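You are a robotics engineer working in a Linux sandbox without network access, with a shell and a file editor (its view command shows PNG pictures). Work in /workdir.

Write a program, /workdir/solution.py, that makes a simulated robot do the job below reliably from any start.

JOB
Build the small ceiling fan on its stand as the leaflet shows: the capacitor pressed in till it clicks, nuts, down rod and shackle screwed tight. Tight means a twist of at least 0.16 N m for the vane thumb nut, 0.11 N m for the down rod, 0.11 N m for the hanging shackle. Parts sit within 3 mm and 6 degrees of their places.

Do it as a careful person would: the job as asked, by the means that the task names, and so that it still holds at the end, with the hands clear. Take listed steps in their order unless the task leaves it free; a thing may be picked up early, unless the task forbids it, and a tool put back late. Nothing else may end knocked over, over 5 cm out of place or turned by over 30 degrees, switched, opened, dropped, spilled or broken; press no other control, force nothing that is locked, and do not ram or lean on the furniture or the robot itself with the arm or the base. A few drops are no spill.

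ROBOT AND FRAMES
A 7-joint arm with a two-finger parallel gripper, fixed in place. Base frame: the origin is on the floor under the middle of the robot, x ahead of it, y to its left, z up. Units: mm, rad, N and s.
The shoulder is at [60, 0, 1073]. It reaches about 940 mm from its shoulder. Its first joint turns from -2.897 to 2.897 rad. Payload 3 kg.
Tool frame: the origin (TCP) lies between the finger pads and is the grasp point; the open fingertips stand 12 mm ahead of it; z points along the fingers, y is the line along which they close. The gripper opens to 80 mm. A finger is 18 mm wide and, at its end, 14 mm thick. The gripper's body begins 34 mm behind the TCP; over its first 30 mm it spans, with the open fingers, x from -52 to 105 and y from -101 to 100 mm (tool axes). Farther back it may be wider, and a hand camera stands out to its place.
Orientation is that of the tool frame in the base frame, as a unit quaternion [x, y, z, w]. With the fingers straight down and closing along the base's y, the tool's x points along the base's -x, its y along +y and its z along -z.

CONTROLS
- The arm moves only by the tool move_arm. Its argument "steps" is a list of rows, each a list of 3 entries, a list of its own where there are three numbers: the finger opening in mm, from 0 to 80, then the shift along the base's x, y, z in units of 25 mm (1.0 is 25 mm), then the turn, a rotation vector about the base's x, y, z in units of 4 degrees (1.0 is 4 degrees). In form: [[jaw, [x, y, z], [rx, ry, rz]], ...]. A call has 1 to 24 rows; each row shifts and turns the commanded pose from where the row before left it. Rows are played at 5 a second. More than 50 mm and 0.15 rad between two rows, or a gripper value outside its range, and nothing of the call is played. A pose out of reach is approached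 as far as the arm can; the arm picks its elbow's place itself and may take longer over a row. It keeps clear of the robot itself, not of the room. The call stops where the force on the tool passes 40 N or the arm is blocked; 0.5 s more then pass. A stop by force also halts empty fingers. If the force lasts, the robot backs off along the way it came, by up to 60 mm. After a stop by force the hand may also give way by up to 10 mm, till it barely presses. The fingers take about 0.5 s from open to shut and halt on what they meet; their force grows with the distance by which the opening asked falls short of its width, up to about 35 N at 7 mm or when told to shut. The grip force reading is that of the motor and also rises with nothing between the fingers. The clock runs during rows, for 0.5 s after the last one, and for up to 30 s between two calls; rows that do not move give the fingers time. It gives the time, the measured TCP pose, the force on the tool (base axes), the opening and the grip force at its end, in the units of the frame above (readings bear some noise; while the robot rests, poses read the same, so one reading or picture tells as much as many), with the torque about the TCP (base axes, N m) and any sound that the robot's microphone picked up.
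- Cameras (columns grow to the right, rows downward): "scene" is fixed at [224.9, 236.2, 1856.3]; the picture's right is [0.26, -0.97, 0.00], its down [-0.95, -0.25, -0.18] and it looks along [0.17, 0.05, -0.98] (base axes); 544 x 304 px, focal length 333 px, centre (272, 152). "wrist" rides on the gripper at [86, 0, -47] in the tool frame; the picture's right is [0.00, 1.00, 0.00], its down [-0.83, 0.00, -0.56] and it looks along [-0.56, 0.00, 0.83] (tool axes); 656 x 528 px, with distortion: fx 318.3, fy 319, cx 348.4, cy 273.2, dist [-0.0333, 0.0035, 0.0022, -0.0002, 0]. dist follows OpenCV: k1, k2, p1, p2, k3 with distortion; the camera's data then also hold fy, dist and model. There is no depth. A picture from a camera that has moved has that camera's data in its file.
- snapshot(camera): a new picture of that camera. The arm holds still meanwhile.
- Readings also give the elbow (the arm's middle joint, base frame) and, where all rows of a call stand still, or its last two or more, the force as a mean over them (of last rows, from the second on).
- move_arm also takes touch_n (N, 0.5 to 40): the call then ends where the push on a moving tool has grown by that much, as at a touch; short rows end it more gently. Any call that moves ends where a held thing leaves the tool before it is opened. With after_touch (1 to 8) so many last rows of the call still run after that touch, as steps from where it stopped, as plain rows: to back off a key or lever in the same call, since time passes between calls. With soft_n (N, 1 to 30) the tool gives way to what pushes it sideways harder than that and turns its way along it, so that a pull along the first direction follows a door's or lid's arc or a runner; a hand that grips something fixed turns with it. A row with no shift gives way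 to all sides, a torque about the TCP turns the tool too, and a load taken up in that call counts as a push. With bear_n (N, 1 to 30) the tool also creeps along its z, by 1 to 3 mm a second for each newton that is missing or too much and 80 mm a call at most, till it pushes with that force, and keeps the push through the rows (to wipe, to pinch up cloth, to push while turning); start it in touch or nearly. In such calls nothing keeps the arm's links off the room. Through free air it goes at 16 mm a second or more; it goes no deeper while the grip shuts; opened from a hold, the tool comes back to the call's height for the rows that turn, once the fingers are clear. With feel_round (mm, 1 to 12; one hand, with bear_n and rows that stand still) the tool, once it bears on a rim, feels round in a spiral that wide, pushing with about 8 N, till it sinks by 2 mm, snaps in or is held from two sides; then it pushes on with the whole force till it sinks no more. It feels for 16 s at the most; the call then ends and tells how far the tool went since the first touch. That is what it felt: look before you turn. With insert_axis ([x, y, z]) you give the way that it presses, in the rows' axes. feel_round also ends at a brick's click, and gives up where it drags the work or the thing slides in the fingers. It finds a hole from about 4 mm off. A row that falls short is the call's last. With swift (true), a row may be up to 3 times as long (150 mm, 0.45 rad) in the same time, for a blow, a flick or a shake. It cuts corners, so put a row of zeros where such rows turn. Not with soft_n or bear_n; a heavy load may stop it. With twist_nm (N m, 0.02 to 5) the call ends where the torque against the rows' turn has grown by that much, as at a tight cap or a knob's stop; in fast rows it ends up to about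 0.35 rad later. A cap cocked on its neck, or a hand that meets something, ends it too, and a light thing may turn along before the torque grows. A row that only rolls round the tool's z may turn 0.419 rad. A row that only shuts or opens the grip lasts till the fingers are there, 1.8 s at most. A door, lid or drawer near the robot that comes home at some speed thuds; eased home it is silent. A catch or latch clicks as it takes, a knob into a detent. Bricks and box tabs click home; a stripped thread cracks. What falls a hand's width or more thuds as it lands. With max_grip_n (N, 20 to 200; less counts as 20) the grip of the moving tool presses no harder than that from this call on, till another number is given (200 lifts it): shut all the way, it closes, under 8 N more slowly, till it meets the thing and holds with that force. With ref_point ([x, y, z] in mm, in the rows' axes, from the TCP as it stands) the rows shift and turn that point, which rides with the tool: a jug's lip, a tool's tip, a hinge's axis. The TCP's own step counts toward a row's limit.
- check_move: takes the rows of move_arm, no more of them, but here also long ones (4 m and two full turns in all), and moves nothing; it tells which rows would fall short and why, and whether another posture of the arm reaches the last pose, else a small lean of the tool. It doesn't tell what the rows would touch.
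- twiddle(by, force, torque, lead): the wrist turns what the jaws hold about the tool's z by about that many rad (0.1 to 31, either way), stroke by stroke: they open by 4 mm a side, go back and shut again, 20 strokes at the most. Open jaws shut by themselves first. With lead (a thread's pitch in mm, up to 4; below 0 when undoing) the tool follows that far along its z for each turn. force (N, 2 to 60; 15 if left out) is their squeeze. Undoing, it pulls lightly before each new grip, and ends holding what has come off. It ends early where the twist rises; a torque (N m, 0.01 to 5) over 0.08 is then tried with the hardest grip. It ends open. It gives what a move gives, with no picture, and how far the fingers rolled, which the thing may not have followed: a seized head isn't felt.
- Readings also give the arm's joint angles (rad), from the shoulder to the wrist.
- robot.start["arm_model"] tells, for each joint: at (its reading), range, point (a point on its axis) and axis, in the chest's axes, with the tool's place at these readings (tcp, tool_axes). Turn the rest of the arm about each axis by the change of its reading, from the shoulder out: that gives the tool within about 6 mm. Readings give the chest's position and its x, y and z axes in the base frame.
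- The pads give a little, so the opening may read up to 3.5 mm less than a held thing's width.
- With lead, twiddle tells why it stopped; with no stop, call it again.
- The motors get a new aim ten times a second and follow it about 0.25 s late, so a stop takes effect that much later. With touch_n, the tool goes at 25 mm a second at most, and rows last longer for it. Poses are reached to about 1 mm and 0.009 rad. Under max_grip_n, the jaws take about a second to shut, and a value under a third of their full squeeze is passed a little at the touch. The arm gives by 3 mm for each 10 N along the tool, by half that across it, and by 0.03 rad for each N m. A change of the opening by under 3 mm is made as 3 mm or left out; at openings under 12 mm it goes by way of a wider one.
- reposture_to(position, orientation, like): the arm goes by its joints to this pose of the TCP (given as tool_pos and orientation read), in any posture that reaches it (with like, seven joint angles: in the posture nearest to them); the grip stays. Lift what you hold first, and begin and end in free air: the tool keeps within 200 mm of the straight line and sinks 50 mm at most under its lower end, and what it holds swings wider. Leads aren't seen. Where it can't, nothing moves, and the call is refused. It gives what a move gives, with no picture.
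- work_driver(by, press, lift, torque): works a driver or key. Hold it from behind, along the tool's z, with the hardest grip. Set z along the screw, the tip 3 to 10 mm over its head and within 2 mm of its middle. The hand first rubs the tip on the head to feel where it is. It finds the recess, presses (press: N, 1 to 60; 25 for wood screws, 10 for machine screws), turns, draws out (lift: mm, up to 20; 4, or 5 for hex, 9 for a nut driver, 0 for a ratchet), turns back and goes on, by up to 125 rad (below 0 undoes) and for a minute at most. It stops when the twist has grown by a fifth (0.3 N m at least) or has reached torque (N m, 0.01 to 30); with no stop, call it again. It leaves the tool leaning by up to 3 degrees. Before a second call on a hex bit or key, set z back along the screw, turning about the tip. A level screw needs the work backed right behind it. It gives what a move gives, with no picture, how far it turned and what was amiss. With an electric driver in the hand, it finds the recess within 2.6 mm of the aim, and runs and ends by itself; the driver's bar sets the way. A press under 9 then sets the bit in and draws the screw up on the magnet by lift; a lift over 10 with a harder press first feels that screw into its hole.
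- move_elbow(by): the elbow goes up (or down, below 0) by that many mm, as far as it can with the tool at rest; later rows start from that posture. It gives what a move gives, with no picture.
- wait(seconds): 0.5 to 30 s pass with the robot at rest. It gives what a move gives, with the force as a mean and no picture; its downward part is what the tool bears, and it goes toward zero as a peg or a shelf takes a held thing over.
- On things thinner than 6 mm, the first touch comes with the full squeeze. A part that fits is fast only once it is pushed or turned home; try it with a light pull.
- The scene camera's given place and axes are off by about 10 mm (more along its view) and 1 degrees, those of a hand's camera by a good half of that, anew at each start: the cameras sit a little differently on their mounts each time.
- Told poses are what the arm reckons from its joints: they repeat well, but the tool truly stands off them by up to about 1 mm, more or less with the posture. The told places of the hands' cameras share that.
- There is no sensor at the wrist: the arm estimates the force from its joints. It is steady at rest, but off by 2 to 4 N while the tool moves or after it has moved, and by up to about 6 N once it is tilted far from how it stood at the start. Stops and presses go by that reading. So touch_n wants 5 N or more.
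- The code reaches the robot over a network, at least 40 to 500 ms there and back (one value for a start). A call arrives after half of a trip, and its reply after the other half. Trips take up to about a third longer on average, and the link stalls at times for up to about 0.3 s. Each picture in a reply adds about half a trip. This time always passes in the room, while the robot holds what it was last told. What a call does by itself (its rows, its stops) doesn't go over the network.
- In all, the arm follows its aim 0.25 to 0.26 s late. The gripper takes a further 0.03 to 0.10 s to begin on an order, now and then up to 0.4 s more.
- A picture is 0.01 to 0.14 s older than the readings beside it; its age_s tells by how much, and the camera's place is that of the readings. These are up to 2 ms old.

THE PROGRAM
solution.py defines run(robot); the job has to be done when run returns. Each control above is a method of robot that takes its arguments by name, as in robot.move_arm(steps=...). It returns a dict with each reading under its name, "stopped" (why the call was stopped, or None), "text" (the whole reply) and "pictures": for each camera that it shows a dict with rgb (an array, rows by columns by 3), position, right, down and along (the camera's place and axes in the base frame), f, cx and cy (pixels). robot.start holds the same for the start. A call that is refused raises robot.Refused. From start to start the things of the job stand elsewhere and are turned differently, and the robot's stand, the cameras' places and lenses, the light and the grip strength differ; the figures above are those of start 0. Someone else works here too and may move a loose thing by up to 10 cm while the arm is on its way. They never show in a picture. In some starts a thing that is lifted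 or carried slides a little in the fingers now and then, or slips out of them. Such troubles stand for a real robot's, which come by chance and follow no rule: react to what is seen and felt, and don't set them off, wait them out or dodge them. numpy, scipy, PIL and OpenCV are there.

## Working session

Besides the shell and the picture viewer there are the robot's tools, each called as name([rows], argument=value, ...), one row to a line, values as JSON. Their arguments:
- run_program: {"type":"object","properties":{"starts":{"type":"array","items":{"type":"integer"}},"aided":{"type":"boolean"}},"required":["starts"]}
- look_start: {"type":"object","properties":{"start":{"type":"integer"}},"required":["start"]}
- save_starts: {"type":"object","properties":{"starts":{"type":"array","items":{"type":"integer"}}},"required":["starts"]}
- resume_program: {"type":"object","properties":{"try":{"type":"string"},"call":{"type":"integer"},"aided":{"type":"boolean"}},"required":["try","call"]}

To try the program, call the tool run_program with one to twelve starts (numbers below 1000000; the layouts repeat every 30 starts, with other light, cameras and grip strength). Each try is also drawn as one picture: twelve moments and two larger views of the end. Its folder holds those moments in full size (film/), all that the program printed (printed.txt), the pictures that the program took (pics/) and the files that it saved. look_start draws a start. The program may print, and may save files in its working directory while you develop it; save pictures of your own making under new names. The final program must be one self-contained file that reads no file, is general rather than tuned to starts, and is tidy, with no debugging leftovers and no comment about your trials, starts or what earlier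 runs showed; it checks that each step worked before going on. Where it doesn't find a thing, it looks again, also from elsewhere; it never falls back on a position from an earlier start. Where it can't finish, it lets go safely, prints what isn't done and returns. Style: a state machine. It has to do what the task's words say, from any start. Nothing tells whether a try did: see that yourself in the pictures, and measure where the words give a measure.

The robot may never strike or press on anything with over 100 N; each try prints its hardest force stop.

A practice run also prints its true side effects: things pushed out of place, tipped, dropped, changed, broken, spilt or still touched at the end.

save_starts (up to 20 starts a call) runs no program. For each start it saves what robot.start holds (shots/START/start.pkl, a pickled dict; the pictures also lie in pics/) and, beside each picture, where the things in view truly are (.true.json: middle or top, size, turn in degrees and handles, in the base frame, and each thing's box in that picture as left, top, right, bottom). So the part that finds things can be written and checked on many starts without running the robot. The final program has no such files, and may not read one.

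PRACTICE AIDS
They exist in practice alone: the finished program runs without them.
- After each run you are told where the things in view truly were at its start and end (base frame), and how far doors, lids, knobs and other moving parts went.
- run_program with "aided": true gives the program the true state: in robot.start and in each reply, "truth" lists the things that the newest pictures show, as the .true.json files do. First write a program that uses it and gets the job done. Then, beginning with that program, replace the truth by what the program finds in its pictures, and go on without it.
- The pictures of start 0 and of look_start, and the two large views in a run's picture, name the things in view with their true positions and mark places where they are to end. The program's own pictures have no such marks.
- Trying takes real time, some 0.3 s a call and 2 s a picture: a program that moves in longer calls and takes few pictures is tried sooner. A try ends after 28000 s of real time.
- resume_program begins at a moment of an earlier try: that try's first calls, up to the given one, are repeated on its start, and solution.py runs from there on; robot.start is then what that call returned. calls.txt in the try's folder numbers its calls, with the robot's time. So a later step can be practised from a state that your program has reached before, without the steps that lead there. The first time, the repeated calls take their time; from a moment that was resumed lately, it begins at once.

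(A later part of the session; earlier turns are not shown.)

```bash
cd /workdir; cat src/40_vision.py src/50_arm.py
```

```text
# ------------------------------------------------------------------------------ vision

def told_camera(data):
    return pose(data["position"], turn(turn_vector(np.c_[data["right"], data["down"], data["along"]])))


def unhidden(points, eye, screens):
    """Which points lie behind none of the screens, each of them a shape and its pose."""
    shown = np.ones(len(points), bool)
    for shape, frame in screens:
        back = inverse(frame)
        shown[shown] = ~shape.hides(place(back, points[shown]), place(back, eye))
    return shown


class Picture:
    """A picture without its lens distortion. A wrist picture knows the tool's pose and opening."""

    BINS = 8

    def __init__(self, data, camera, tool=None, opening=80.0):
        self.lens = np.array([[data["f"], 0, data["cx"]], [0, data.get("fy", data["f"]), data["cy"]], [0, 0, 1]])
        self.size = data["rgb"].shape[1::-1]
        maps = cv2.initUndistortRectifyMap(self.lens, np.array(data.get("dist", [0.0] * 5)), None, self.lens,
                                           self.size, cv2.CV_32FC1)
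        self.rgb = cv2.remap(data["rgb"].astype(np.float32), *maps, cv2.INTER_CUBIC).clip(0, 255)
        self.image = cv2.GaussianBlur(np.sqrt(self.rgb + 8), (0, 0), 0.6)
        self.camera, self.tool, self.responses = camera, tool, {}
        self.screens = [] if tool is None else [(fingers(round(opening), 1.5), tool)]

    @property
    def eye(self):
        return self.camera[:3, 3]

    def homogeneous(self, points):
        return place(inverse(self.camera), points) @ self.lens.T

    def pixels(self, points):
        seen = self.homogeneous(points)
        return seen[..., :2] / np.maximum(seen[..., 2:], 1)

    def shows(self, points, screens=()):
        """Which points lie within the picture and behind neither the fingers nor the screens."""
        pixels = self.pixels(points)
        shown = ((pixels > 3) & (pixels < np.subtract(self.size, 4))).all(1)
        shown[shown] = unhidden(points[shown], self.eye, [*self.screens, *screens])
        return shown

    def sample(self, image, pixels):
        return cv2.remap(image, pixels.astype(np.float32), None, cv2.INTER_LINEAR, borderMode=cv2.BORDER_REPLICATE)

    def tints(self, points):
        """The colour at each point, as logarithms: red over green, green over blue, and brightness."""
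        pixels = self.pixels(points)[:, None]
        rgb = np.vstack([self.sample(self.rgb, pixels[k:k + 30000])[:, 0] for k in range(0, len(points), 30000)])
        return np.log(rgb + 4) @ np.array([[1, 0, 1 / 3], [-1, 1, 1 / 3], [0, -1, 1 / 3]])

    def edges_across(self, pixels, normals, reach):
        """The offsets and strengths of the edges that cross each normal within `reach` pixels."""
        offsets = np.arange(-reach - 1, reach + 1.1, 0.5)
        line = pixels[:, None] + offsets[:, None] * normals[:, None]
        sideways = normals[:, None, ::-1] * (1, -1)
        profile = sum(self.sample(self.image, line + side * sideways) for side in (-1.2, 0, 1.2)) / 3
        slope = length(profile[:, 2:] - profile[:, :-2])
        before, middle, after = slope[:, :-2], slope[:, 1:-1], slope[:, 2:]
        peaks = offsets[2:-2] + 0.25 * (before - after) / np.minimum(before - 2 * middle + after, -1e-6)
        strengths = ((middle > before) & (middle >= after)) * edge_strength(middle)
        return np.where(strengths > 0, peaks, 0), strengths

    def response(self, spread):
        """For each direction and pixel, how strong an edge of that direction is within `spread` pixels."""
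        if spread not in self.responses:
            window = cv2.getStructuringElement(cv2.MORPH_ELLIPSE, (2 * spread + 1,) * 2)
            self.responses[spread] = np.stack([
                cv2.addWeighted(cv2.dilate(layer, window), 0.6,
                                cv2.GaussianBlur(cv2.dilate(layer, None), (0, 0), spread / 2), 0.4, 0)
                for layer in self.layers])
        return self.responses[spread]

    def layers(self):
        """The strength of the edges, from 0 to 255, in each of their directions."""
        du, dv = (cv2.Sobel(self.image, -1, *order, scale=1 / 8) for order in ((1, 0), (0, 1)))
        uu, uv, vv = (cv2.blur(np.sum(a * b, 2), (3, 3)) for a, b in ((du, du), (du, dv), (dv, dv)))
        strength, direction = edge_strength(np.sqrt(uu + vv + 1e-6)), np.arctan2(2 * uv, uu - vv) / 2
        return [(255 * strength * cv2.pow(np.cos(direction - float(angle)), 8)).astype(np.uint8)
                for angle in circle(self.BINS) / 2]


def edge_strength(slope):
    return np.clip((slope - 0.15) / 0.55, 0, 1)


class Evidence:
    """The picture edges near a shape's own edges, and how a change of pose would move the latter."""

    def __init__(self, shape, frame, pictures, screens, reach):
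        parts, middle = [], place(frame, shape.middle)
        for picture in pictures:
            points, pieces = shape.edges(place(inverse(frame), picture.eye))
            points, pieces = place(frame, points), pieces @ frame[:3, :3].T
            shown = picture.shows(points, screens)
            if not shown.any():
                continue
            points, pixels = points[shown], picture.pixels(points[shown])
            along = picture.pixels(points + pieces[shown] / 10) - pixels
            normals = unit(along)[:, ::-1] * (1, -1)
            pull = np.stack([np.sum((picture.pixels(points + axis / 10) - pixels) * normals, 1) * 10
                             for axis in np.eye(3)], 1)
            axes = picture.camera[:3, :3]
            effect = np.c_[pull, np.cross(points - middle, pull),
                           -pull @ axes, -np.cross(points - picture.eye, pull) @ axes]
            parts.append((effect, length(along) * 10, *picture.edges_across(pixels, normals, reach)))
        nothing = (np.zeros((0, 12)), np.zeros(0), np.zeros((0, 4 * reach + 1)), np.zeros((0, 4 * reach + 1)))
        self.effect, self.spans, self.offsets, self.strengths = map(np.concatenate, zip(nothing, *parts))
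        self.reach = reach

    def nearness(self, shifts, width):
        return self.strengths * np.exp(-0.5 * ((self.offsets - shifts[:, None]) / width) ** 2)

    def score(self):
        """The share of the shape's edges that the pictures show in their place."""
        found = self.nearness(np.zeros(len(self.spans)), 1.0).max(1, initial=0)
        return found @ self.spans / (self.spans.sum() + 20)

    def solve(self, stiffness, strain):
        """The change that lays the edges on the picture's, against a spring that is already strained."""
        effect, change = self.effect[:, :len(strain)], np.zeros(len(strain))
        for width in np.geomspace(self.reach / 2, max(self.reach / 6, 0.6), 10):
            near = self.nearness(effect @ change, width)
            weighted = effect * (self.spans / (near.sum(1) + 0.3))[:, None]
            change = np.linalg.solve(weighted.T @ (effect * near.sum(1)[:, None]) + stiffness,
                                     weighted.T @ np.sum(near * self.offsets, 1) - stiffness @ strain)
        return change


def spring(shifts, turns, axes=np.eye(3), pivot=np.zeros(3)):
    """The stiffness that lets a pose shift and turn by about that much along and about the axes.

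    The turns are about a pivot, given from the shape's middle.
    """
    strain = np.kron(np.eye(2), axes.T)
    strain[:3, 3:] = axes.T @ np.cross(np.eye(3), pivot).T
    return strain.T @ np.diag(1 / np.r_[shifts, turns] ** 2) @ strain


FREE = spring((5, 5, 5), (0.3, 0.3, 0.3))
STANDING = spring((10, 10, 0.001), (1e-5, 1e-5, 0.3))
SEATED = spring((1, 1, 1), (0.01, 0.01, 0.1))
NEARLY_THERE = spring((1, 1, 0.001), (1e-5, 1e-5, 0.0005))
ABOUT_THERE = spring((1, 1, 0.001), (1e-5, 1e-5, 0.02))


def nudged(shape, frame, change):
    middle = place(frame, shape.middle)
    return pose(middle + change[:3], turn(change[3:6])) @ pose(-middle) @ frame


def refine(shape, frame, pictures, stiffness=FREE, screens=(), reaches=(5, 3, 2)):
    """The pose near `frame` that fits the pictures best, and its score."""
    strain = np.zeros(6)
    for reach in reaches:
        change = Evidence(shape, frame, pictures, screens, reach).solve(stiffness, strain)
        frame, strain = nudged(shape, frame, change), strain + change
    return frame, Evidence(shape, frame, pictures, screens, 2).score()


def calibrate(shape, frame, pictures, reaches=(24, 16, 12, 8, 6, 4, 3, 2, 2)):
    """Fit a thing's pose and the camera's place on the hand together, and correct the pictures."""
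    stiffness, strain = np.zeros((12, 12)), np.zeros(12)
    stiffness[:6, :6], stiffness[6:, 6:] = STANDING, spring((8, 8, 8), (0.02, 0.02, 0.02))
    for reach in reaches:
        change = Evidence(shape, frame, pictures, (), reach).solve(stiffness, strain)
        frame, strain = nudged(shape, frame, change), strain + change
        for picture in pictures:
            picture.camera = picture.camera @ pose(change[6:9], turn(change[9:]))
    return frame, Evidence(shape, frame, pictures, (), 2).score()


DIRECTIONS = sphere(200)


@functools.cache
def template(shape, direction):
    """Some edges of a shape as they show from afar, about its middle."""
    points, pieces = shape.edges(shape.middle + DIRECTIONS[direction] * max(300, 3 * shape.radius))
    reach = np.cumsum(length(np.cross(pieces, DIRECTIONS[direction])))
    chosen = np.searchsorted(reach, np.linspace(0.01, 0.99, 56) * reach[-1])
    return points[chosen] - shape.middle, unit(pieces[chosen])


def match(shape, axes, middles, pictures, spread):
    """How well the pictures bear out the shape with axes[k] and its middle at middles[k, m]."""
    centre = middles.mean((0, 1))
    total, weight = np.zeros(middles.shape[:2]), np.full(middles.shape[:2], 0.3)
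    for picture in pictures:
        shown = picture.shows(middles[0])
        if not shown.any():
            continue
        directions = (unit(picture.eye - centre) @ axes @ DIRECTIONS.T).argmax(1)
        points, pieces = (np.stack(part) @ np.swapaxes(axes, 1, 2)
                          for part in zip(*(template(shape, int(k)) for k in directions)))
        along = picture.pixels(centre + points + pieces) - picture.pixels(centre + points)
        bins = np.round((bearing(along) / np.pi + 0.5) * Picture.BINS).astype(np.int32) % Picture.BINS
        scale = picture.lens[0, 0] / length(picture.eye - centre)
        response = picture.response(int(np.clip(round(spread * scale), 1, 8)))
        width, height = picture.size
        offsets = (points @ picture.camera[:3, :3] @ picture.lens.T).astype(np.float32)
        for some in np.array_split(np.arange(len(axes)), min(len(axes), len(axes) * len(shown) // 600 + 1)):
            origins = picture.homogeneous(middles[some][:, shown]).astype(np.float32)
            u, v, depth = (origins[:, :, None, c] + offsets[some, None, :, c] for c in range(3))
            depth = np.maximum(depth, 1)
            cells = ((v / depth + 0.5).clip(0, height - 1).astype(np.int32) * width
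                     + (u / depth + 0.5).clip(0, width - 1).astype(np.int32) + bins[some, None] * width * height)
            total[np.ix_(some, shown)] += response.take(cells).sum(2, dtype=np.int32) / (255 * cells.shape[2])
        weight += shown
    return total / weight


def search(shape, axes, spots, pictures, spread, count, apart=0.0):
    """The best few poses in which the shape, with one of the axes, rests under its middle on a spot.

    The poses differ in their axes or lie a little apart; with `apart`, they lie that far apart.
    """
    if not len(spots):
        return []
    rises = np.multiply.outer(-((shape.surface(4.0) - shape.middle) @ axes[:, 2].T).min(0), Z)
    tiles = np.unique((spots[:, :2] - spots[:, :2].min(0)) // 150, axis=0, return_inverse=True)[1].ravel()
    scores, best = np.zeros((len(axes), len(spots))), []
    for tile in range(tiles.max() + 1):
        scores[:, tiles == tile] = match(shape, axes, spots[tiles == tile] + rises[:, None], pictures, spread)
    while len(best) < count and scores.max() > 0:
        k, m = np.unravel_index(scores.argmax(), scores.shape)
        best.append(pose(spots[m] + rises[k], axes[k]) @ pose(-shape.middle))
        alike = (length((axes - axes[k]).reshape(-1, 9)) < 0.6) | (apart > 0)
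        scores[alike[:, None] & (length(spots - spots[m]) < (apart or 4 * spread))] = 0
    return best


def best_fit(shape, frames, pictures, *settings, **named):
    """Refine each of the poses, and give the best with its score."""
    fits = [refine(shape, frame, pictures, *settings, **named) for frame in frames]
    return max(fits, key=lambda fit: fit[1], default=(None, 0.0))


def patch(centre, half, spacing, heights):
    """Spots in a square about a point, at each of the heights."""
    offsets = np.arange(-half, half + 0.01, spacing)
    return grid(centre[0] + offsets, centre[1] + offsets, np.array(heights, float))


# ----------------------------------------------------------------------------- the arm

def pointing_down(yaw, lean=np.zeros(3)):
    """Tool axes with the camera on the side opposite to `yaw`, then leant by a rotation vector."""
    return turn(lean) @ about(Z, yaw) @ np.diag([-1.0, 1.0, -1.0])


def yaw_and_lean(tool):
    lean = swing(-Z, tool[..., :3, 2])
    return bearing(-(turn(-lean) @ tool[..., :3, :3])[..., 0]), lean


class Kinematics:
    """Foretells the arm's posture for many tool poses at once."""

    def __init__(self, start):
        model, chest = start["arm_model"], np.array(start["chest position"])
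        self.rest, self.range = np.array(model["at"]), np.array(model["range"])
        self.points, self.axes = np.array(model["point"]) + chest, unit(model["axis"])
        self.tool = pose(model["tcp"] + chest, turn(turn_vector(np.array(model["tool_axes"]).T)))
        self.shoulder = self.points[1]
        self.reach = length(np.diff(self.points[[1, 3, 5]], axis=0)).sum()

    def forward(self, joints):
        """The joints' points and axes and the tool's pose."""
        frame, points, axes = pose(np.zeros((len(joints), 3))), [], []
        for point, axis, change in zip(self.points, self.axes, (joints - self.rest).T):
            points.append(frame[:, :3, :3] @ point + frame[:, :3, 3])
            axes.append(frame[:, :3, :3] @ axis)
            rotation = about(axis, change)
            frame = frame @ pose(point - rotation @ point, rotation)
        return np.stack(points, 1), np.stack(axes, 1), frame @ self.tool

    def step(self, joints, goals):
        points, axes, tool = self.forward(joints)
        error = np.c_[(goals - tool)[:, :3, 3] / 300,
                      turn_vector(goals[:, :3, :3] @ np.swapaxes(tool[:, :3, :3], 1, 2))]
        effect = np.concatenate([np.cross(axes, tool[:, None, :3, 3] - points) / 300, axes], 2)
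        effect[:, 2] = 0
        gram = np.swapaxes(effect, 1, 2) @ effect + 1e-3 * np.eye(6)
        change = (effect @ np.linalg.solve(gram, error[..., None]))[..., 0]
        change /= np.maximum(1, np.abs(change).max(1, keepdims=True) / 0.5)
        return np.clip(joints + change, *self.range.T), length(error)

    def roll(self, tool):
        """The tool's yaw against the arm's own bearing, on the turn that the last joint can make."""
        middle = -self.range[6].mean()
        return wrap(yaw_and_lean(tool)[0] - bearing(tool[..., :3, 3] - self.shoulder), middle)

    def postures(self, tools):
        """Joint angles for each tool pose, and whether they reach it."""
        yaw, lean = yaw_and_lean(tools)
        joints = np.tile([0, 0.5, 0, 1.6, 0, 1.04, 0], (len(tools), 1))
        joints[:, 0], joints[:, 6] = bearing(tools[:, :3, 3] - self.shoulder), -self.roll(tools)
        for share in np.linspace(-0.1, 2, 16).clip(0, 1):
            joints, error = self.step(joints, pose(tools[:, :3, 3], pointing_down(yaw, share * lean)))
        return joints, error < 0.004

    def at_ease(self, joints, wrist, angle, distance):
        """Whether the postures keep that far from the joints' stops, a straight wrist and a stretched arm."""
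        room = np.minimum(joints - self.range[:, 0], self.range[:, 1] - joints).min(1)
        room = np.minimum(room, joints[:, 5] - 0.1)
        return (room > angle) & (length(wrist - self.shoulder) < self.reach - distance)

    def links(self, joints):
        """The middles of the balls that wrap the wrist and the forearm, and the wrist's own middle."""
        points, axes, tool = self.forward(joints)
        elbow, wrist, across = points[:, 3], points[:, 5], axes[:, 5]
        flange = tool[:, :3, 3] - 210 * tool[:, :3, 2]
        forearm = [wrist + (elbow - wrist) * share + across * side for share in (0, 0.25, 0.5) for side in (-60, 60)]
        return np.stack([flange, wrist, *forearm], 1), wrist


class Trouble(Exception):
    """A step did not work."""


class Slipped(Trouble):
    """The held part has left the fingers."""


class Arm:
    """The robot's controls in terms of poses. `load` are the points of a held part in the tool's frame."""

    STILL = [[0, 0, 0], [0, 0, 0]]

    def __init__(self, robot):
        self.robot, self.kinematics = robot, Kinematics(robot.start)
        self.opening, self.mount = 80.0, CAMERA_MOUNT
        self.load, self.least_width = None, 0.0
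        self.read(robot.start)
        self.camera_offset = self.told_tool(robot.start["pictures"]["wrist"])[:3, 3] - self.position

    @staticmethod
    def told_tool(picture):
        return told_camera(picture) @ inverse(CAMERA_MOUNT)

    def read(self, reply):
        self.position = np.array(reply["tool_pos"], float)
        self.tool = pose(self.position, Rotation.from_quat(reply["orientation"]).as_matrix())
        self.joints, self.elbow, self.width = np.array(reply["joint angles"]), reply["elbow"], reply["width"]
        self.stopped, self.text = reply["stopped"], reply["text"]
        if self.load is not None and self.width < self.least_width:
            self.load = None
            raise Slipped("the part has slipped out of the fingers")

    def heard(self, sound):
        return any("heard" in line and sound in line for line in self.text.splitlines())

    def rows(self, start, poses):
        rows = []
        for goal in poses:
            shift, rotation = (goal - start)[:3, 3], turn_vector(goal[:3, :3] @ start[:3, :3].T)
            rows.append([float(self.opening), (shift / 25).tolist(), (rotation / (4 * DEG)).tolist()])
            start = goal
        return rows

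    def play(self, rows, **options):
        self.read(self.robot.move_arm(steps=rows, **options))

    def follow(self, poses, stride=45.0, **options):
        """Go through the poses by straight lines. Tells whether the arm went on to the end."""
        path = [self.tool]
        for goal in poses:
            start = path[-1]
            shift, rotation = (goal - start)[:3, 3], turn_vector(goal[:3, :3] @ start[:3, :3].T)
            count = int(max(length(shift) / stride, length(rotation) / 0.135)) + 1
            shares = np.arange(1, count + 1)[:, None] / count
            path.extend(pose(start[:3, 3] + shares * shift, turn(shares * rotation) @ start[:3, :3]))
        for first in range(1, len(path), 24):
            self.play(self.rows(self.tool if first == 1 else path[first - 1], path[first:first + 24]), **options)
            if self.stopped:
                return False
        return True

    def settle(self, goal):
        """Go to a pose nearby, and take up what is left of the way."""
        for _ in range(4):
            if not self.follow([goal], 20.0):
                raise Trouble(self.stopped)
            error = inverse(self.tool) @ goal
            if length(error[:3, 3]) < 0.3 and length(turn_vector(error[:3, :3])) < 0.003:
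                return

    def travel(self, goal, heights):
        """Go to a pose over all that is in the way. The elbow is kept up."""
        self.raise_elbow()
        way, stride = route(self, goal, heights), 45.0 if self.load is None else 30.0
        arrived = self.follow(way, stride)
        if not arrived or length(self.position - goal[:3, 3]) > 8:
            raise Trouble(self.stopped or "a pose is out of reach")
        self.raise_elbow()

    def raise_elbow(self):
        highest = self.kinematics.forward(self.kinematics.postures(self.tool[None])[0])[0][0, 3, 2]
        if self.elbow[2] < highest - 25:
            self.read(self.robot.move_elbow(by=300))

    def unwind(self, height):
        """If a joint is near its stop, take an easy posture high over the table."""
        kinematics = self.kinematics
        if not kinematics.at_ease(self.joints[None], kinematics.shoulder, 0.1, 0)[0]:
            facing = bearing(self.position - kinematics.shoulder)
            self.follow([raised(self.tool, max(height - self.position[2], 0))])
            tool = pose(kinematics.shoulder * (1, 1, 0) + 480 * heading(facing) + height * Z, pointing_down(facing))
            self.read(self.robot.reposture_to(
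                position=tool[:3, 3].tolist(), orientation=Rotation.from_matrix(tool[:3, :3]).as_quat().tolist(),
                like=kinematics.postures(tool[None])[0][0].tolist()))

    def sink(self, depth, touch, stride=1.5):
        """Go straight down until the tool is touched with that force. Tells whether it was."""
        return not self.follow([raised(self.tool, -depth)], stride, touch_n=touch)

    def feel_round(self, force):
        """Feel round for the hole, pushing straight down."""
        self.play([[float(self.opening), *self.STILL]] * 3, bear_n=force, feel_round=4, insert_axis=[0, 0, -1])

    def grip(self, opening):
        self.opening, self.load = opening, None
        self.play([[float(opening), *self.STILL]] * 2)

    def twiddle(self, pitch, torque):
        """Screw on what is between the fingers by some turns. Tells whether it has come tight."""
        self.read(self.robot.twiddle(by=31, lead=pitch, torque=torque))
        self.opening = self.width
        return "rose to the torque" in self.text

    def picture(self):
        data = self.robot.snapshot(camera="wrist")["pictures"]["wrist"]
        tool = pose(-self.camera_offset) @ self.told_tool(data)
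        return Picture(data, tool @ self.mount, tool, self.width)
```

```bash
cd /workdir; cat src/60_world.py src/70_scene.py
```

```text
# --------------------------------------------------------------- free space and routes

class HeightMap:
    """The height of the highest thing over each spot of the table."""

    CELL, CORNER, SIZE = 2.0, np.array([-500.0, -1100.0]), (850, 1100)
    LINK_RADIUS = 62.0

    def __init__(self, clouds, lowest=TABLE):
        self.tops = np.full(self.SIZE, lowest, np.float32)
        for points in clouds:
            np.maximum.at(self.tops, self.cells(points), points[:, 2])
        self.widened = {}

    def cells(self, points):
        return tuple(((points[..., k] - self.CORNER[k]) / self.CELL + 0.5).astype(int).clip(0, self.SIZE[k] - 1)
                     for k in (0, 1))

    def under(self, points):
        return self.tops[self.cells(points)]

    def spread(self, margin):
        if margin not in self.widened:
            cells = round(margin / self.CELL)
            square = cv2.dilate(self.tops, None, iterations=round(0.42 * cells))
            self.widened[margin] = cv2.dilate(square, cv2.getStructuringElement(cv2.MORPH_CROSS, (3, 3)),
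                                              iterations=cells - round(0.42 * cells))
        return self.widened[margin]

    def gap(self, points, margin):
        """How far the lowest of the points stands over all that is within `margin` of it sideways."""
        return (points[..., 2] - self.spread(margin)[self.cells(points)]).min(-1)

    def gap_of(self, frames, points, margin):
        """The same for the points of a body in each of many poses."""
        to_cells = np.diag([1 / self.CELL, 1 / self.CELL, 1, 1]) @ pose((*(self.CELL / 2 - self.CORNER), 0))
        points = np.c_[points, np.ones(len(points))].T.astype(np.float32)
        x, y, z = ((to_cells @ frames)[:, k].astype(np.float32) @ points for k in range(3))
        return (z - self.spread(margin).take(x.astype(np.int32) * self.SIZE[1] + y.astype(np.int32), mode="clip")).min(1)

    def link_gap(self, links):
        return np.minimum(self.gap(links, 36) - self.LINK_RADIUS, self.gap(links, 60) - 0.6 * self.LINK_RADIUS)


def route(arm, goal, heights, clearance=18.0):
    """Poses that lead straight up, across as low as is safe, and straight down to the goal.

    On the way across, the joints turn evenly, so that none of them meets its stop.
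    """
    kinematics, ends = arm.kinematics, np.array([arm.tool, goal])
    last = kinematics.postures(goal[None])[0][0]
    count = int(max(length((goal - arm.tool)[:2, 3]) / 10, np.abs(last - arm.joints).max() / 0.05, 1)) + 2
    shares = np.linspace(0, 1, count)[:, None]
    joints = arm.joints + shares * (last - arm.joints)
    poses = kinematics.forward(joints)[2]
    misses = (ends - poses[[0, -1]])[:, :3, 3]
    poses[:, :3, 3] += misses[0] + shares * (misses[1] - misses[0])
    poses[[0, -1]] = ends
    body = [HAND.surface(14.0), fingers(round(max(arm.width, arm.opening))).surface(8.0)]
    body = np.vstack(body if arm.load is None else body + [arm.load])
    gap = np.minimum(heights.gap_of(poses, body, 16), heights.link_gap(kinematics.links(joints)[0]))
    arch = np.maximum(poses[:, 2, 3] + clearance - gap, np.linspace(*ends[:, 2, 3], count))
    needed = arch.copy()
    for a, b in itertools.combinations(range(count), 2):
        arch[a:b + 1] = np.maximum(arch[a:b + 1], np.linspace(needed[a], needed[b], b - a + 1))
    poses[:, 2, 3] = arch
    chosen = sorted({*range(0, count, 2), count - 1})
    return [*poses[chosen], goal]


def viewpoint(arm, heights, target, distance, azimuth, slant):
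    """A free tool pose that shows the target from about that side, or None."""
    tries = grid(np.arange(0, 200, 20), np.array([1, 0.6, 0.2, -0.5]), circle(24))
    further, share, roll = tries.T
    toward = -(heading(azimuth) * np.sin(slant * share)[:, None] + np.outer(np.cos(slant * share), Z))
    axes = turn(swing(Z, toward)) @ about(Z, roll) @ about(X, -7 * DEG)
    tools = pose(target - toward * (distance + further)[:, None], axes) @ inverse(CAMERA_MOUNT)
    joints, reached = arm.kinematics.postures(tools)
    links, wrist = arm.kinematics.links(joints)
    body = np.vstack([HAND.surface(14.0), fingers(round(arm.opening)).surface(8.0)])
    free = np.minimum(heights.gap_of(tools, body, 16), heights.link_gap(links)) > 15
    free &= reached & arm.kinematics.at_ease(joints, wrist, 0.25, 20)
    lean = length(yaw_and_lean(tools)[1])
    cost = further / 60 + 2 * (1 - share) + 2 * lean ** 2 + 0.1 * np.abs(joints[:, 6] - arm.joints[6])
    return tools[np.where(free, cost, np.inf).argmin()] if free.any() else None


# --------------------------------------------------------------- what is known of the table

@dataclasses.dataclass(eq=False)
class Part:
    """A part and its pose. `seat` is the number of the seat that it has been put on.

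    It is `fast` once it has clicked or come tight there, and `done` once it has been seen in place.
    It is `inspected` once it has been measured from close by. `lettering` sums the signs that a
    capacitor's z points to its top. `failed` are the tool poses in which it could not be taken.
    """

    kind: Kind
    frame: np.ndarray
    seat: int = None
    fast: bool = False
    done: bool = False
    inspected: bool = False
    in_the_way: bool = False
    lettering: float = 0.0
    failed: list = dataclasses.field(default_factory=list)

    @property
    def middle(self):
        return place(self.frame, self.kind.shape.middle)


def cloud(bodies):
    return [place(frame, shape.surface(1.4)) for shape, frame in bodies]


def spun(shape, frame, axis, angle):
    """The pose turned about one of its own axes, through the shape's middle."""
    return frame @ pose(shape.middle, about(axis, angle)) @ pose(-shape.middle)


def lettering(frame, picture):
    """How much more of the capacitor's print shows just over its middle than just under it."""
    angles, levels = circle(96), np.arange(4, 32.1, 0.5)
    points = place(frame, 9.85 * heading(angles)[:, None] + np.outer(levels, Z))
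    brightness = np.log(picture.sample(picture.rgb, picture.pixels(points))[..., :2].sum(2) + 8)
    facing = np.sum(heading(angles) @ frame[:3, :3].T * unit(picture.eye - points[:, 28]), 1) > 0.3
    ink = np.clip(np.median(brightness, 1, keepdims=True) - brightness - 0.12, 0, 0.5)[facing].sum(0)
    return ink[np.abs(levels - 22.25) < 3.75].sum() - ink[np.abs(levels - 13.75) < 3.75].sum()


class Scene:
    """The motor, the boards, the leaflet and the parts, as last seen."""

    def __init__(self):
        self.motor, self.white = None, np.zeros(3)
        self.boards, self.pegs, self.leaflets, self.parts, self.lost_at = [], [], [], [], []
        self.table = np.zeros((0, 3))

    def of_kind(self, kind):
        return [part for part in self.parts if part.kind is kind]

    def bodies(self, *but):
        """The motor and the parts: all that can hide a part."""
        return [(MOTOR, self.motor)] + [(part.kind.shape, part.frame) for part in self.parts if part not in but]

    def missing(self):
        return [kind for kind in EASIEST_SEEN_FIRST if len(self.of_kind(kind)) < len(kind.seats)]

    def loose(self):
        return [part for part in self.parts if part.seat is None]

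    def free_seats(self, kind):
        return sorted(set(range(len(kind.seats))) - {part.seat for part in self.of_kind(kind)})

    def heights(self, *but, wary=False, vanes=False, motor=True):
        """The height map. A wary one reckons with each missing part standing anywhere.

        With `vanes`, it is as it will be when all the vanes are on.
        """
        fixtures = [(shape, frame) for shape, frames in
                    ((BOARD, self.boards), (BOARD_PEG, self.pegs), (LEAFLET, self.leaflets),
                     (VANE, self.motor @ ARMS if vanes else ())) for frame in frames]
        heights = HeightMap(cloud(fixtures + self.bodies(*but)[0 if motor else 1:]))
        for kind in self.missing() if wary else ():
            heights.tops = np.maximum(heights.tops, np.float32(VANE_RESTS + 2 * kind.shape.middle[2]))
        return heights

    def seat(self, kind, number):
        return self.motor @ kind.seats[number]

    def move_motor(self, frame):
        for part in self.parts:
            if part.seat is not None:
                part.frame = frame @ inverse(self.motor) @ part.frame
        self.motor = frame

    def floor(self, kind=None):
        """The heights at which a part of that kind lies: on the table, a board or the motor."""
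        boards = [(BOARD, raised(board, (kind is VANES) * (VANE_RESTS - BOARD_TOP))) for board in self.boards]
        return HeightMap(cloud(boards + [(MOTOR_TOP_FACE, self.motor)]))

    def mark_pegs(self):
        """The parts board has a peg under the rod, and one at the next corner."""
        board = self.boards[1]
        corners = board @ turns(4) @ pose((85, 85, 0))
        under_rod = [k for k in range(4) for rod in self.of_kind(RODS) if length((corners[k] - rod.frame)[:3, 3]) < 10]
        self.pegs = list(corners[[under_rod[0], under_rod[0] - 1]] if under_rod else corners)

    def coloured(self, limits, tints):
        tints = tints - self.white
        return ((tints > limits[0]) & (tints < limits[1])).all(-1)

    def looks_like(self, kind, frame, pictures):
        core = place(frame, kind.core)
        return any(np.mean(self.coloured(kind.tints, picture.tints(core)) & picture.shows(core)) > 0.3
                   for picture in pictures)

    def taken(self, kind, frame, *but):
        """Whether a known part already fills that place."""
        own = place(frame, kind.shape.surface(4.0))[::3]
        for part in self.parts:
            if part not in but and length(part.middle - place(frame, kind.shape.middle)) < 150:
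                close = length(own[:, None] - place(part.frame, part.kind.shape.surface(4.0))[::3]) < 4
                if max(close.any(0).mean(), close.any(1).mean()) > 0.3:
                    return True
        return False

    def likely_spots(self, kind, spots, pictures):
        """The spots on the floor that are free of known parts and near something of the kind's colour."""
        floor, known = self.floor(kind), HeightMap(cloud(self.bodies()[1:]))
        spots = spots + np.outer(floor.under(spots) - spots[:, 2], Z)
        probes = spots + min(kind.shape.middle[2], 25 if kind.shape.radius > 40 else 12) * Z
        likely = np.zeros(floor.SIZE, np.uint8)
        for picture in pictures:
            likely[floor.cells(probes[self.coloured(kind.tints, picture.tints(probes)) & picture.shows(probes)])] = 1
        free = (known.under(spots) <= spots[:, 2]) | (known.under(spots) > MOTOR_TOP) & (spots[:, 2] < MOTOR_TOP - 1)
        return spots[free & (cv2.dilate(likely, None, iterations=6)[floor.cells(spots)] > 0)]

    def find(self, kind, spots, pictures):
        """Add the parts of a kind that are not yet known and show over the spots."""
        wanted, shape = len(kind.seats) - len(self.of_kind(kind)), kind.shape
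        if not wanted:
            return
        rough = search(shape, kind.attitudes, self.likely_spots(kind, spots, pictures), pictures,
                       3, 2 * wanted + 3, apart=min(shape.radius, 35))
        fits = [self.fit_near(kind, place(frame, shape.middle), 6, pictures) for frame in rough
                if not self.taken(kind, frame)]
        for frame, score in sorted(fits, key=lambda fit: -fit[1]):
            if len(self.of_kind(kind)) < len(kind.seats) and self.believable(kind, frame, score, pictures):
                self.parts.append(Part(kind, frame))

    def measure(self, part, pictures):
        """The part's pose near the known one, and its score."""
        kind, screens = part.kind, self.bodies(part)
        fits = [refine(kind.shape, part.frame, pictures, screens=screens, reaches=reaches)
                for reaches in ((3, 2), (8, 5, 3, 2))]
        return self.settled(kind, *max(fits, key=lambda fit: fit[1]), pictures, screens, self.floor(kind))

    def confirm(self, part, pictures):
        """Measure a part again. Tells whether it still shows about where it was."""
        frame, score = self.measure(part, pictures)
        found = self.believable(part.kind, frame, score, pictures, part)
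        part.frame = frame if found else part.frame
        return found

    @staticmethod
    def outline(part, eye):
        return place(part.frame, part.kind.shape.edges(place(inverse(part.frame), eye))[0][::3])

    def in_view(self, part, pictures):
        return [picture for picture in pictures
                if picture.shows(self.outline(part, picture.eye), self.bodies(part)).mean() > 0.7]

    def glimpse(self, part, picture):
        """The part's pose and score by one picture, taking its height and tilt as known."""
        return refine(part.kind.shape, part.frame, [picture], ABOUT_THERE, self.bodies(part))

    def forget(self, part):
        self.parts.remove(part)
        self.lost_at.append(part.middle)

    def review(self, pictures, centre, radius):
        """Measure the loose parts near a point again; forget those that the pictures should show and do not."""
        for part in self.loose():
            showing = self.in_view(part, pictures) if length((part.middle - centre)[:2]) < radius else []
            if len(showing) == 1 and self.glimpse(part, showing[0])[1] < 0.7 * part.kind.least_score:
                self.forget(part)
            elif len(showing) > 1 and not part.inspected and not self.confirm(part, showing):
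                self.forget(part)

    def believable(self, kind, frame, score, pictures, *but):
        return score > kind.least_score and self.looks_like(kind, frame, pictures) and not self.taken(kind, frame, *but)

    def fit_near(self, kind, middle, half, pictures, *but):
        """The best pose of a part of that kind, lying in any way, with its middle about there."""
        shape, screens, floor = kind.shape, self.bodies(*but), self.floor(kind)
        levels = np.unique(floor.under(patch(middle, 12, 12, [0])).round(1))
        frames = search(shape, kind.attitudes, patch(middle, half, 2, levels), pictures, 1.5, 3)
        frame, score = best_fit(shape, frames, pictures, screens=screens, reaches=(4, 3, 2))
        if score < 0.8 * kind.least_score:
            return frame, score
        rival = spun(shape, frame, X, np.pi) if kind.round else spun(shape, frame, Z, np.pi / 2)
        frame, score = best_fit(shape, [frame, rival], pictures, screens=screens, reaches=(4, 3, 2))
        return self.settled(kind, frame, score, pictures, screens, floor)

    @staticmethod
    def settled(kind, frame, score, pictures, screens, floor):
        """The pose squared up and set down on the floor, if that fits the pictures about as well."""
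        shape = kind.shape
        quarters = turn(swing(frame[2, :3], np.round(frame[2, :3]))).T if not kind.round else None
        axes = frame[:3, :3] @ quarters if not kind.round else stood(unit(frame[:3, 2] * (
            (0, 0, 1) if abs(frame[2, 2]) > 0.7 else (1, 1, 0))))
        square = pose(place(frame, shape.middle), axes) @ pose(-shape.middle)
        gap = floor.gap(place(square, shape.surface(4.0)), 0)
        if abs(gap) < 4.5 and length(swing(axes[:, 2], frame[:3, 2])) < 9 * DEG:
            square, square_score = refine(shape, raised(square, -gap), pictures, STANDING, screens)
            if square_score > score - 0.07:
                return square, square_score
        return frame, score
```

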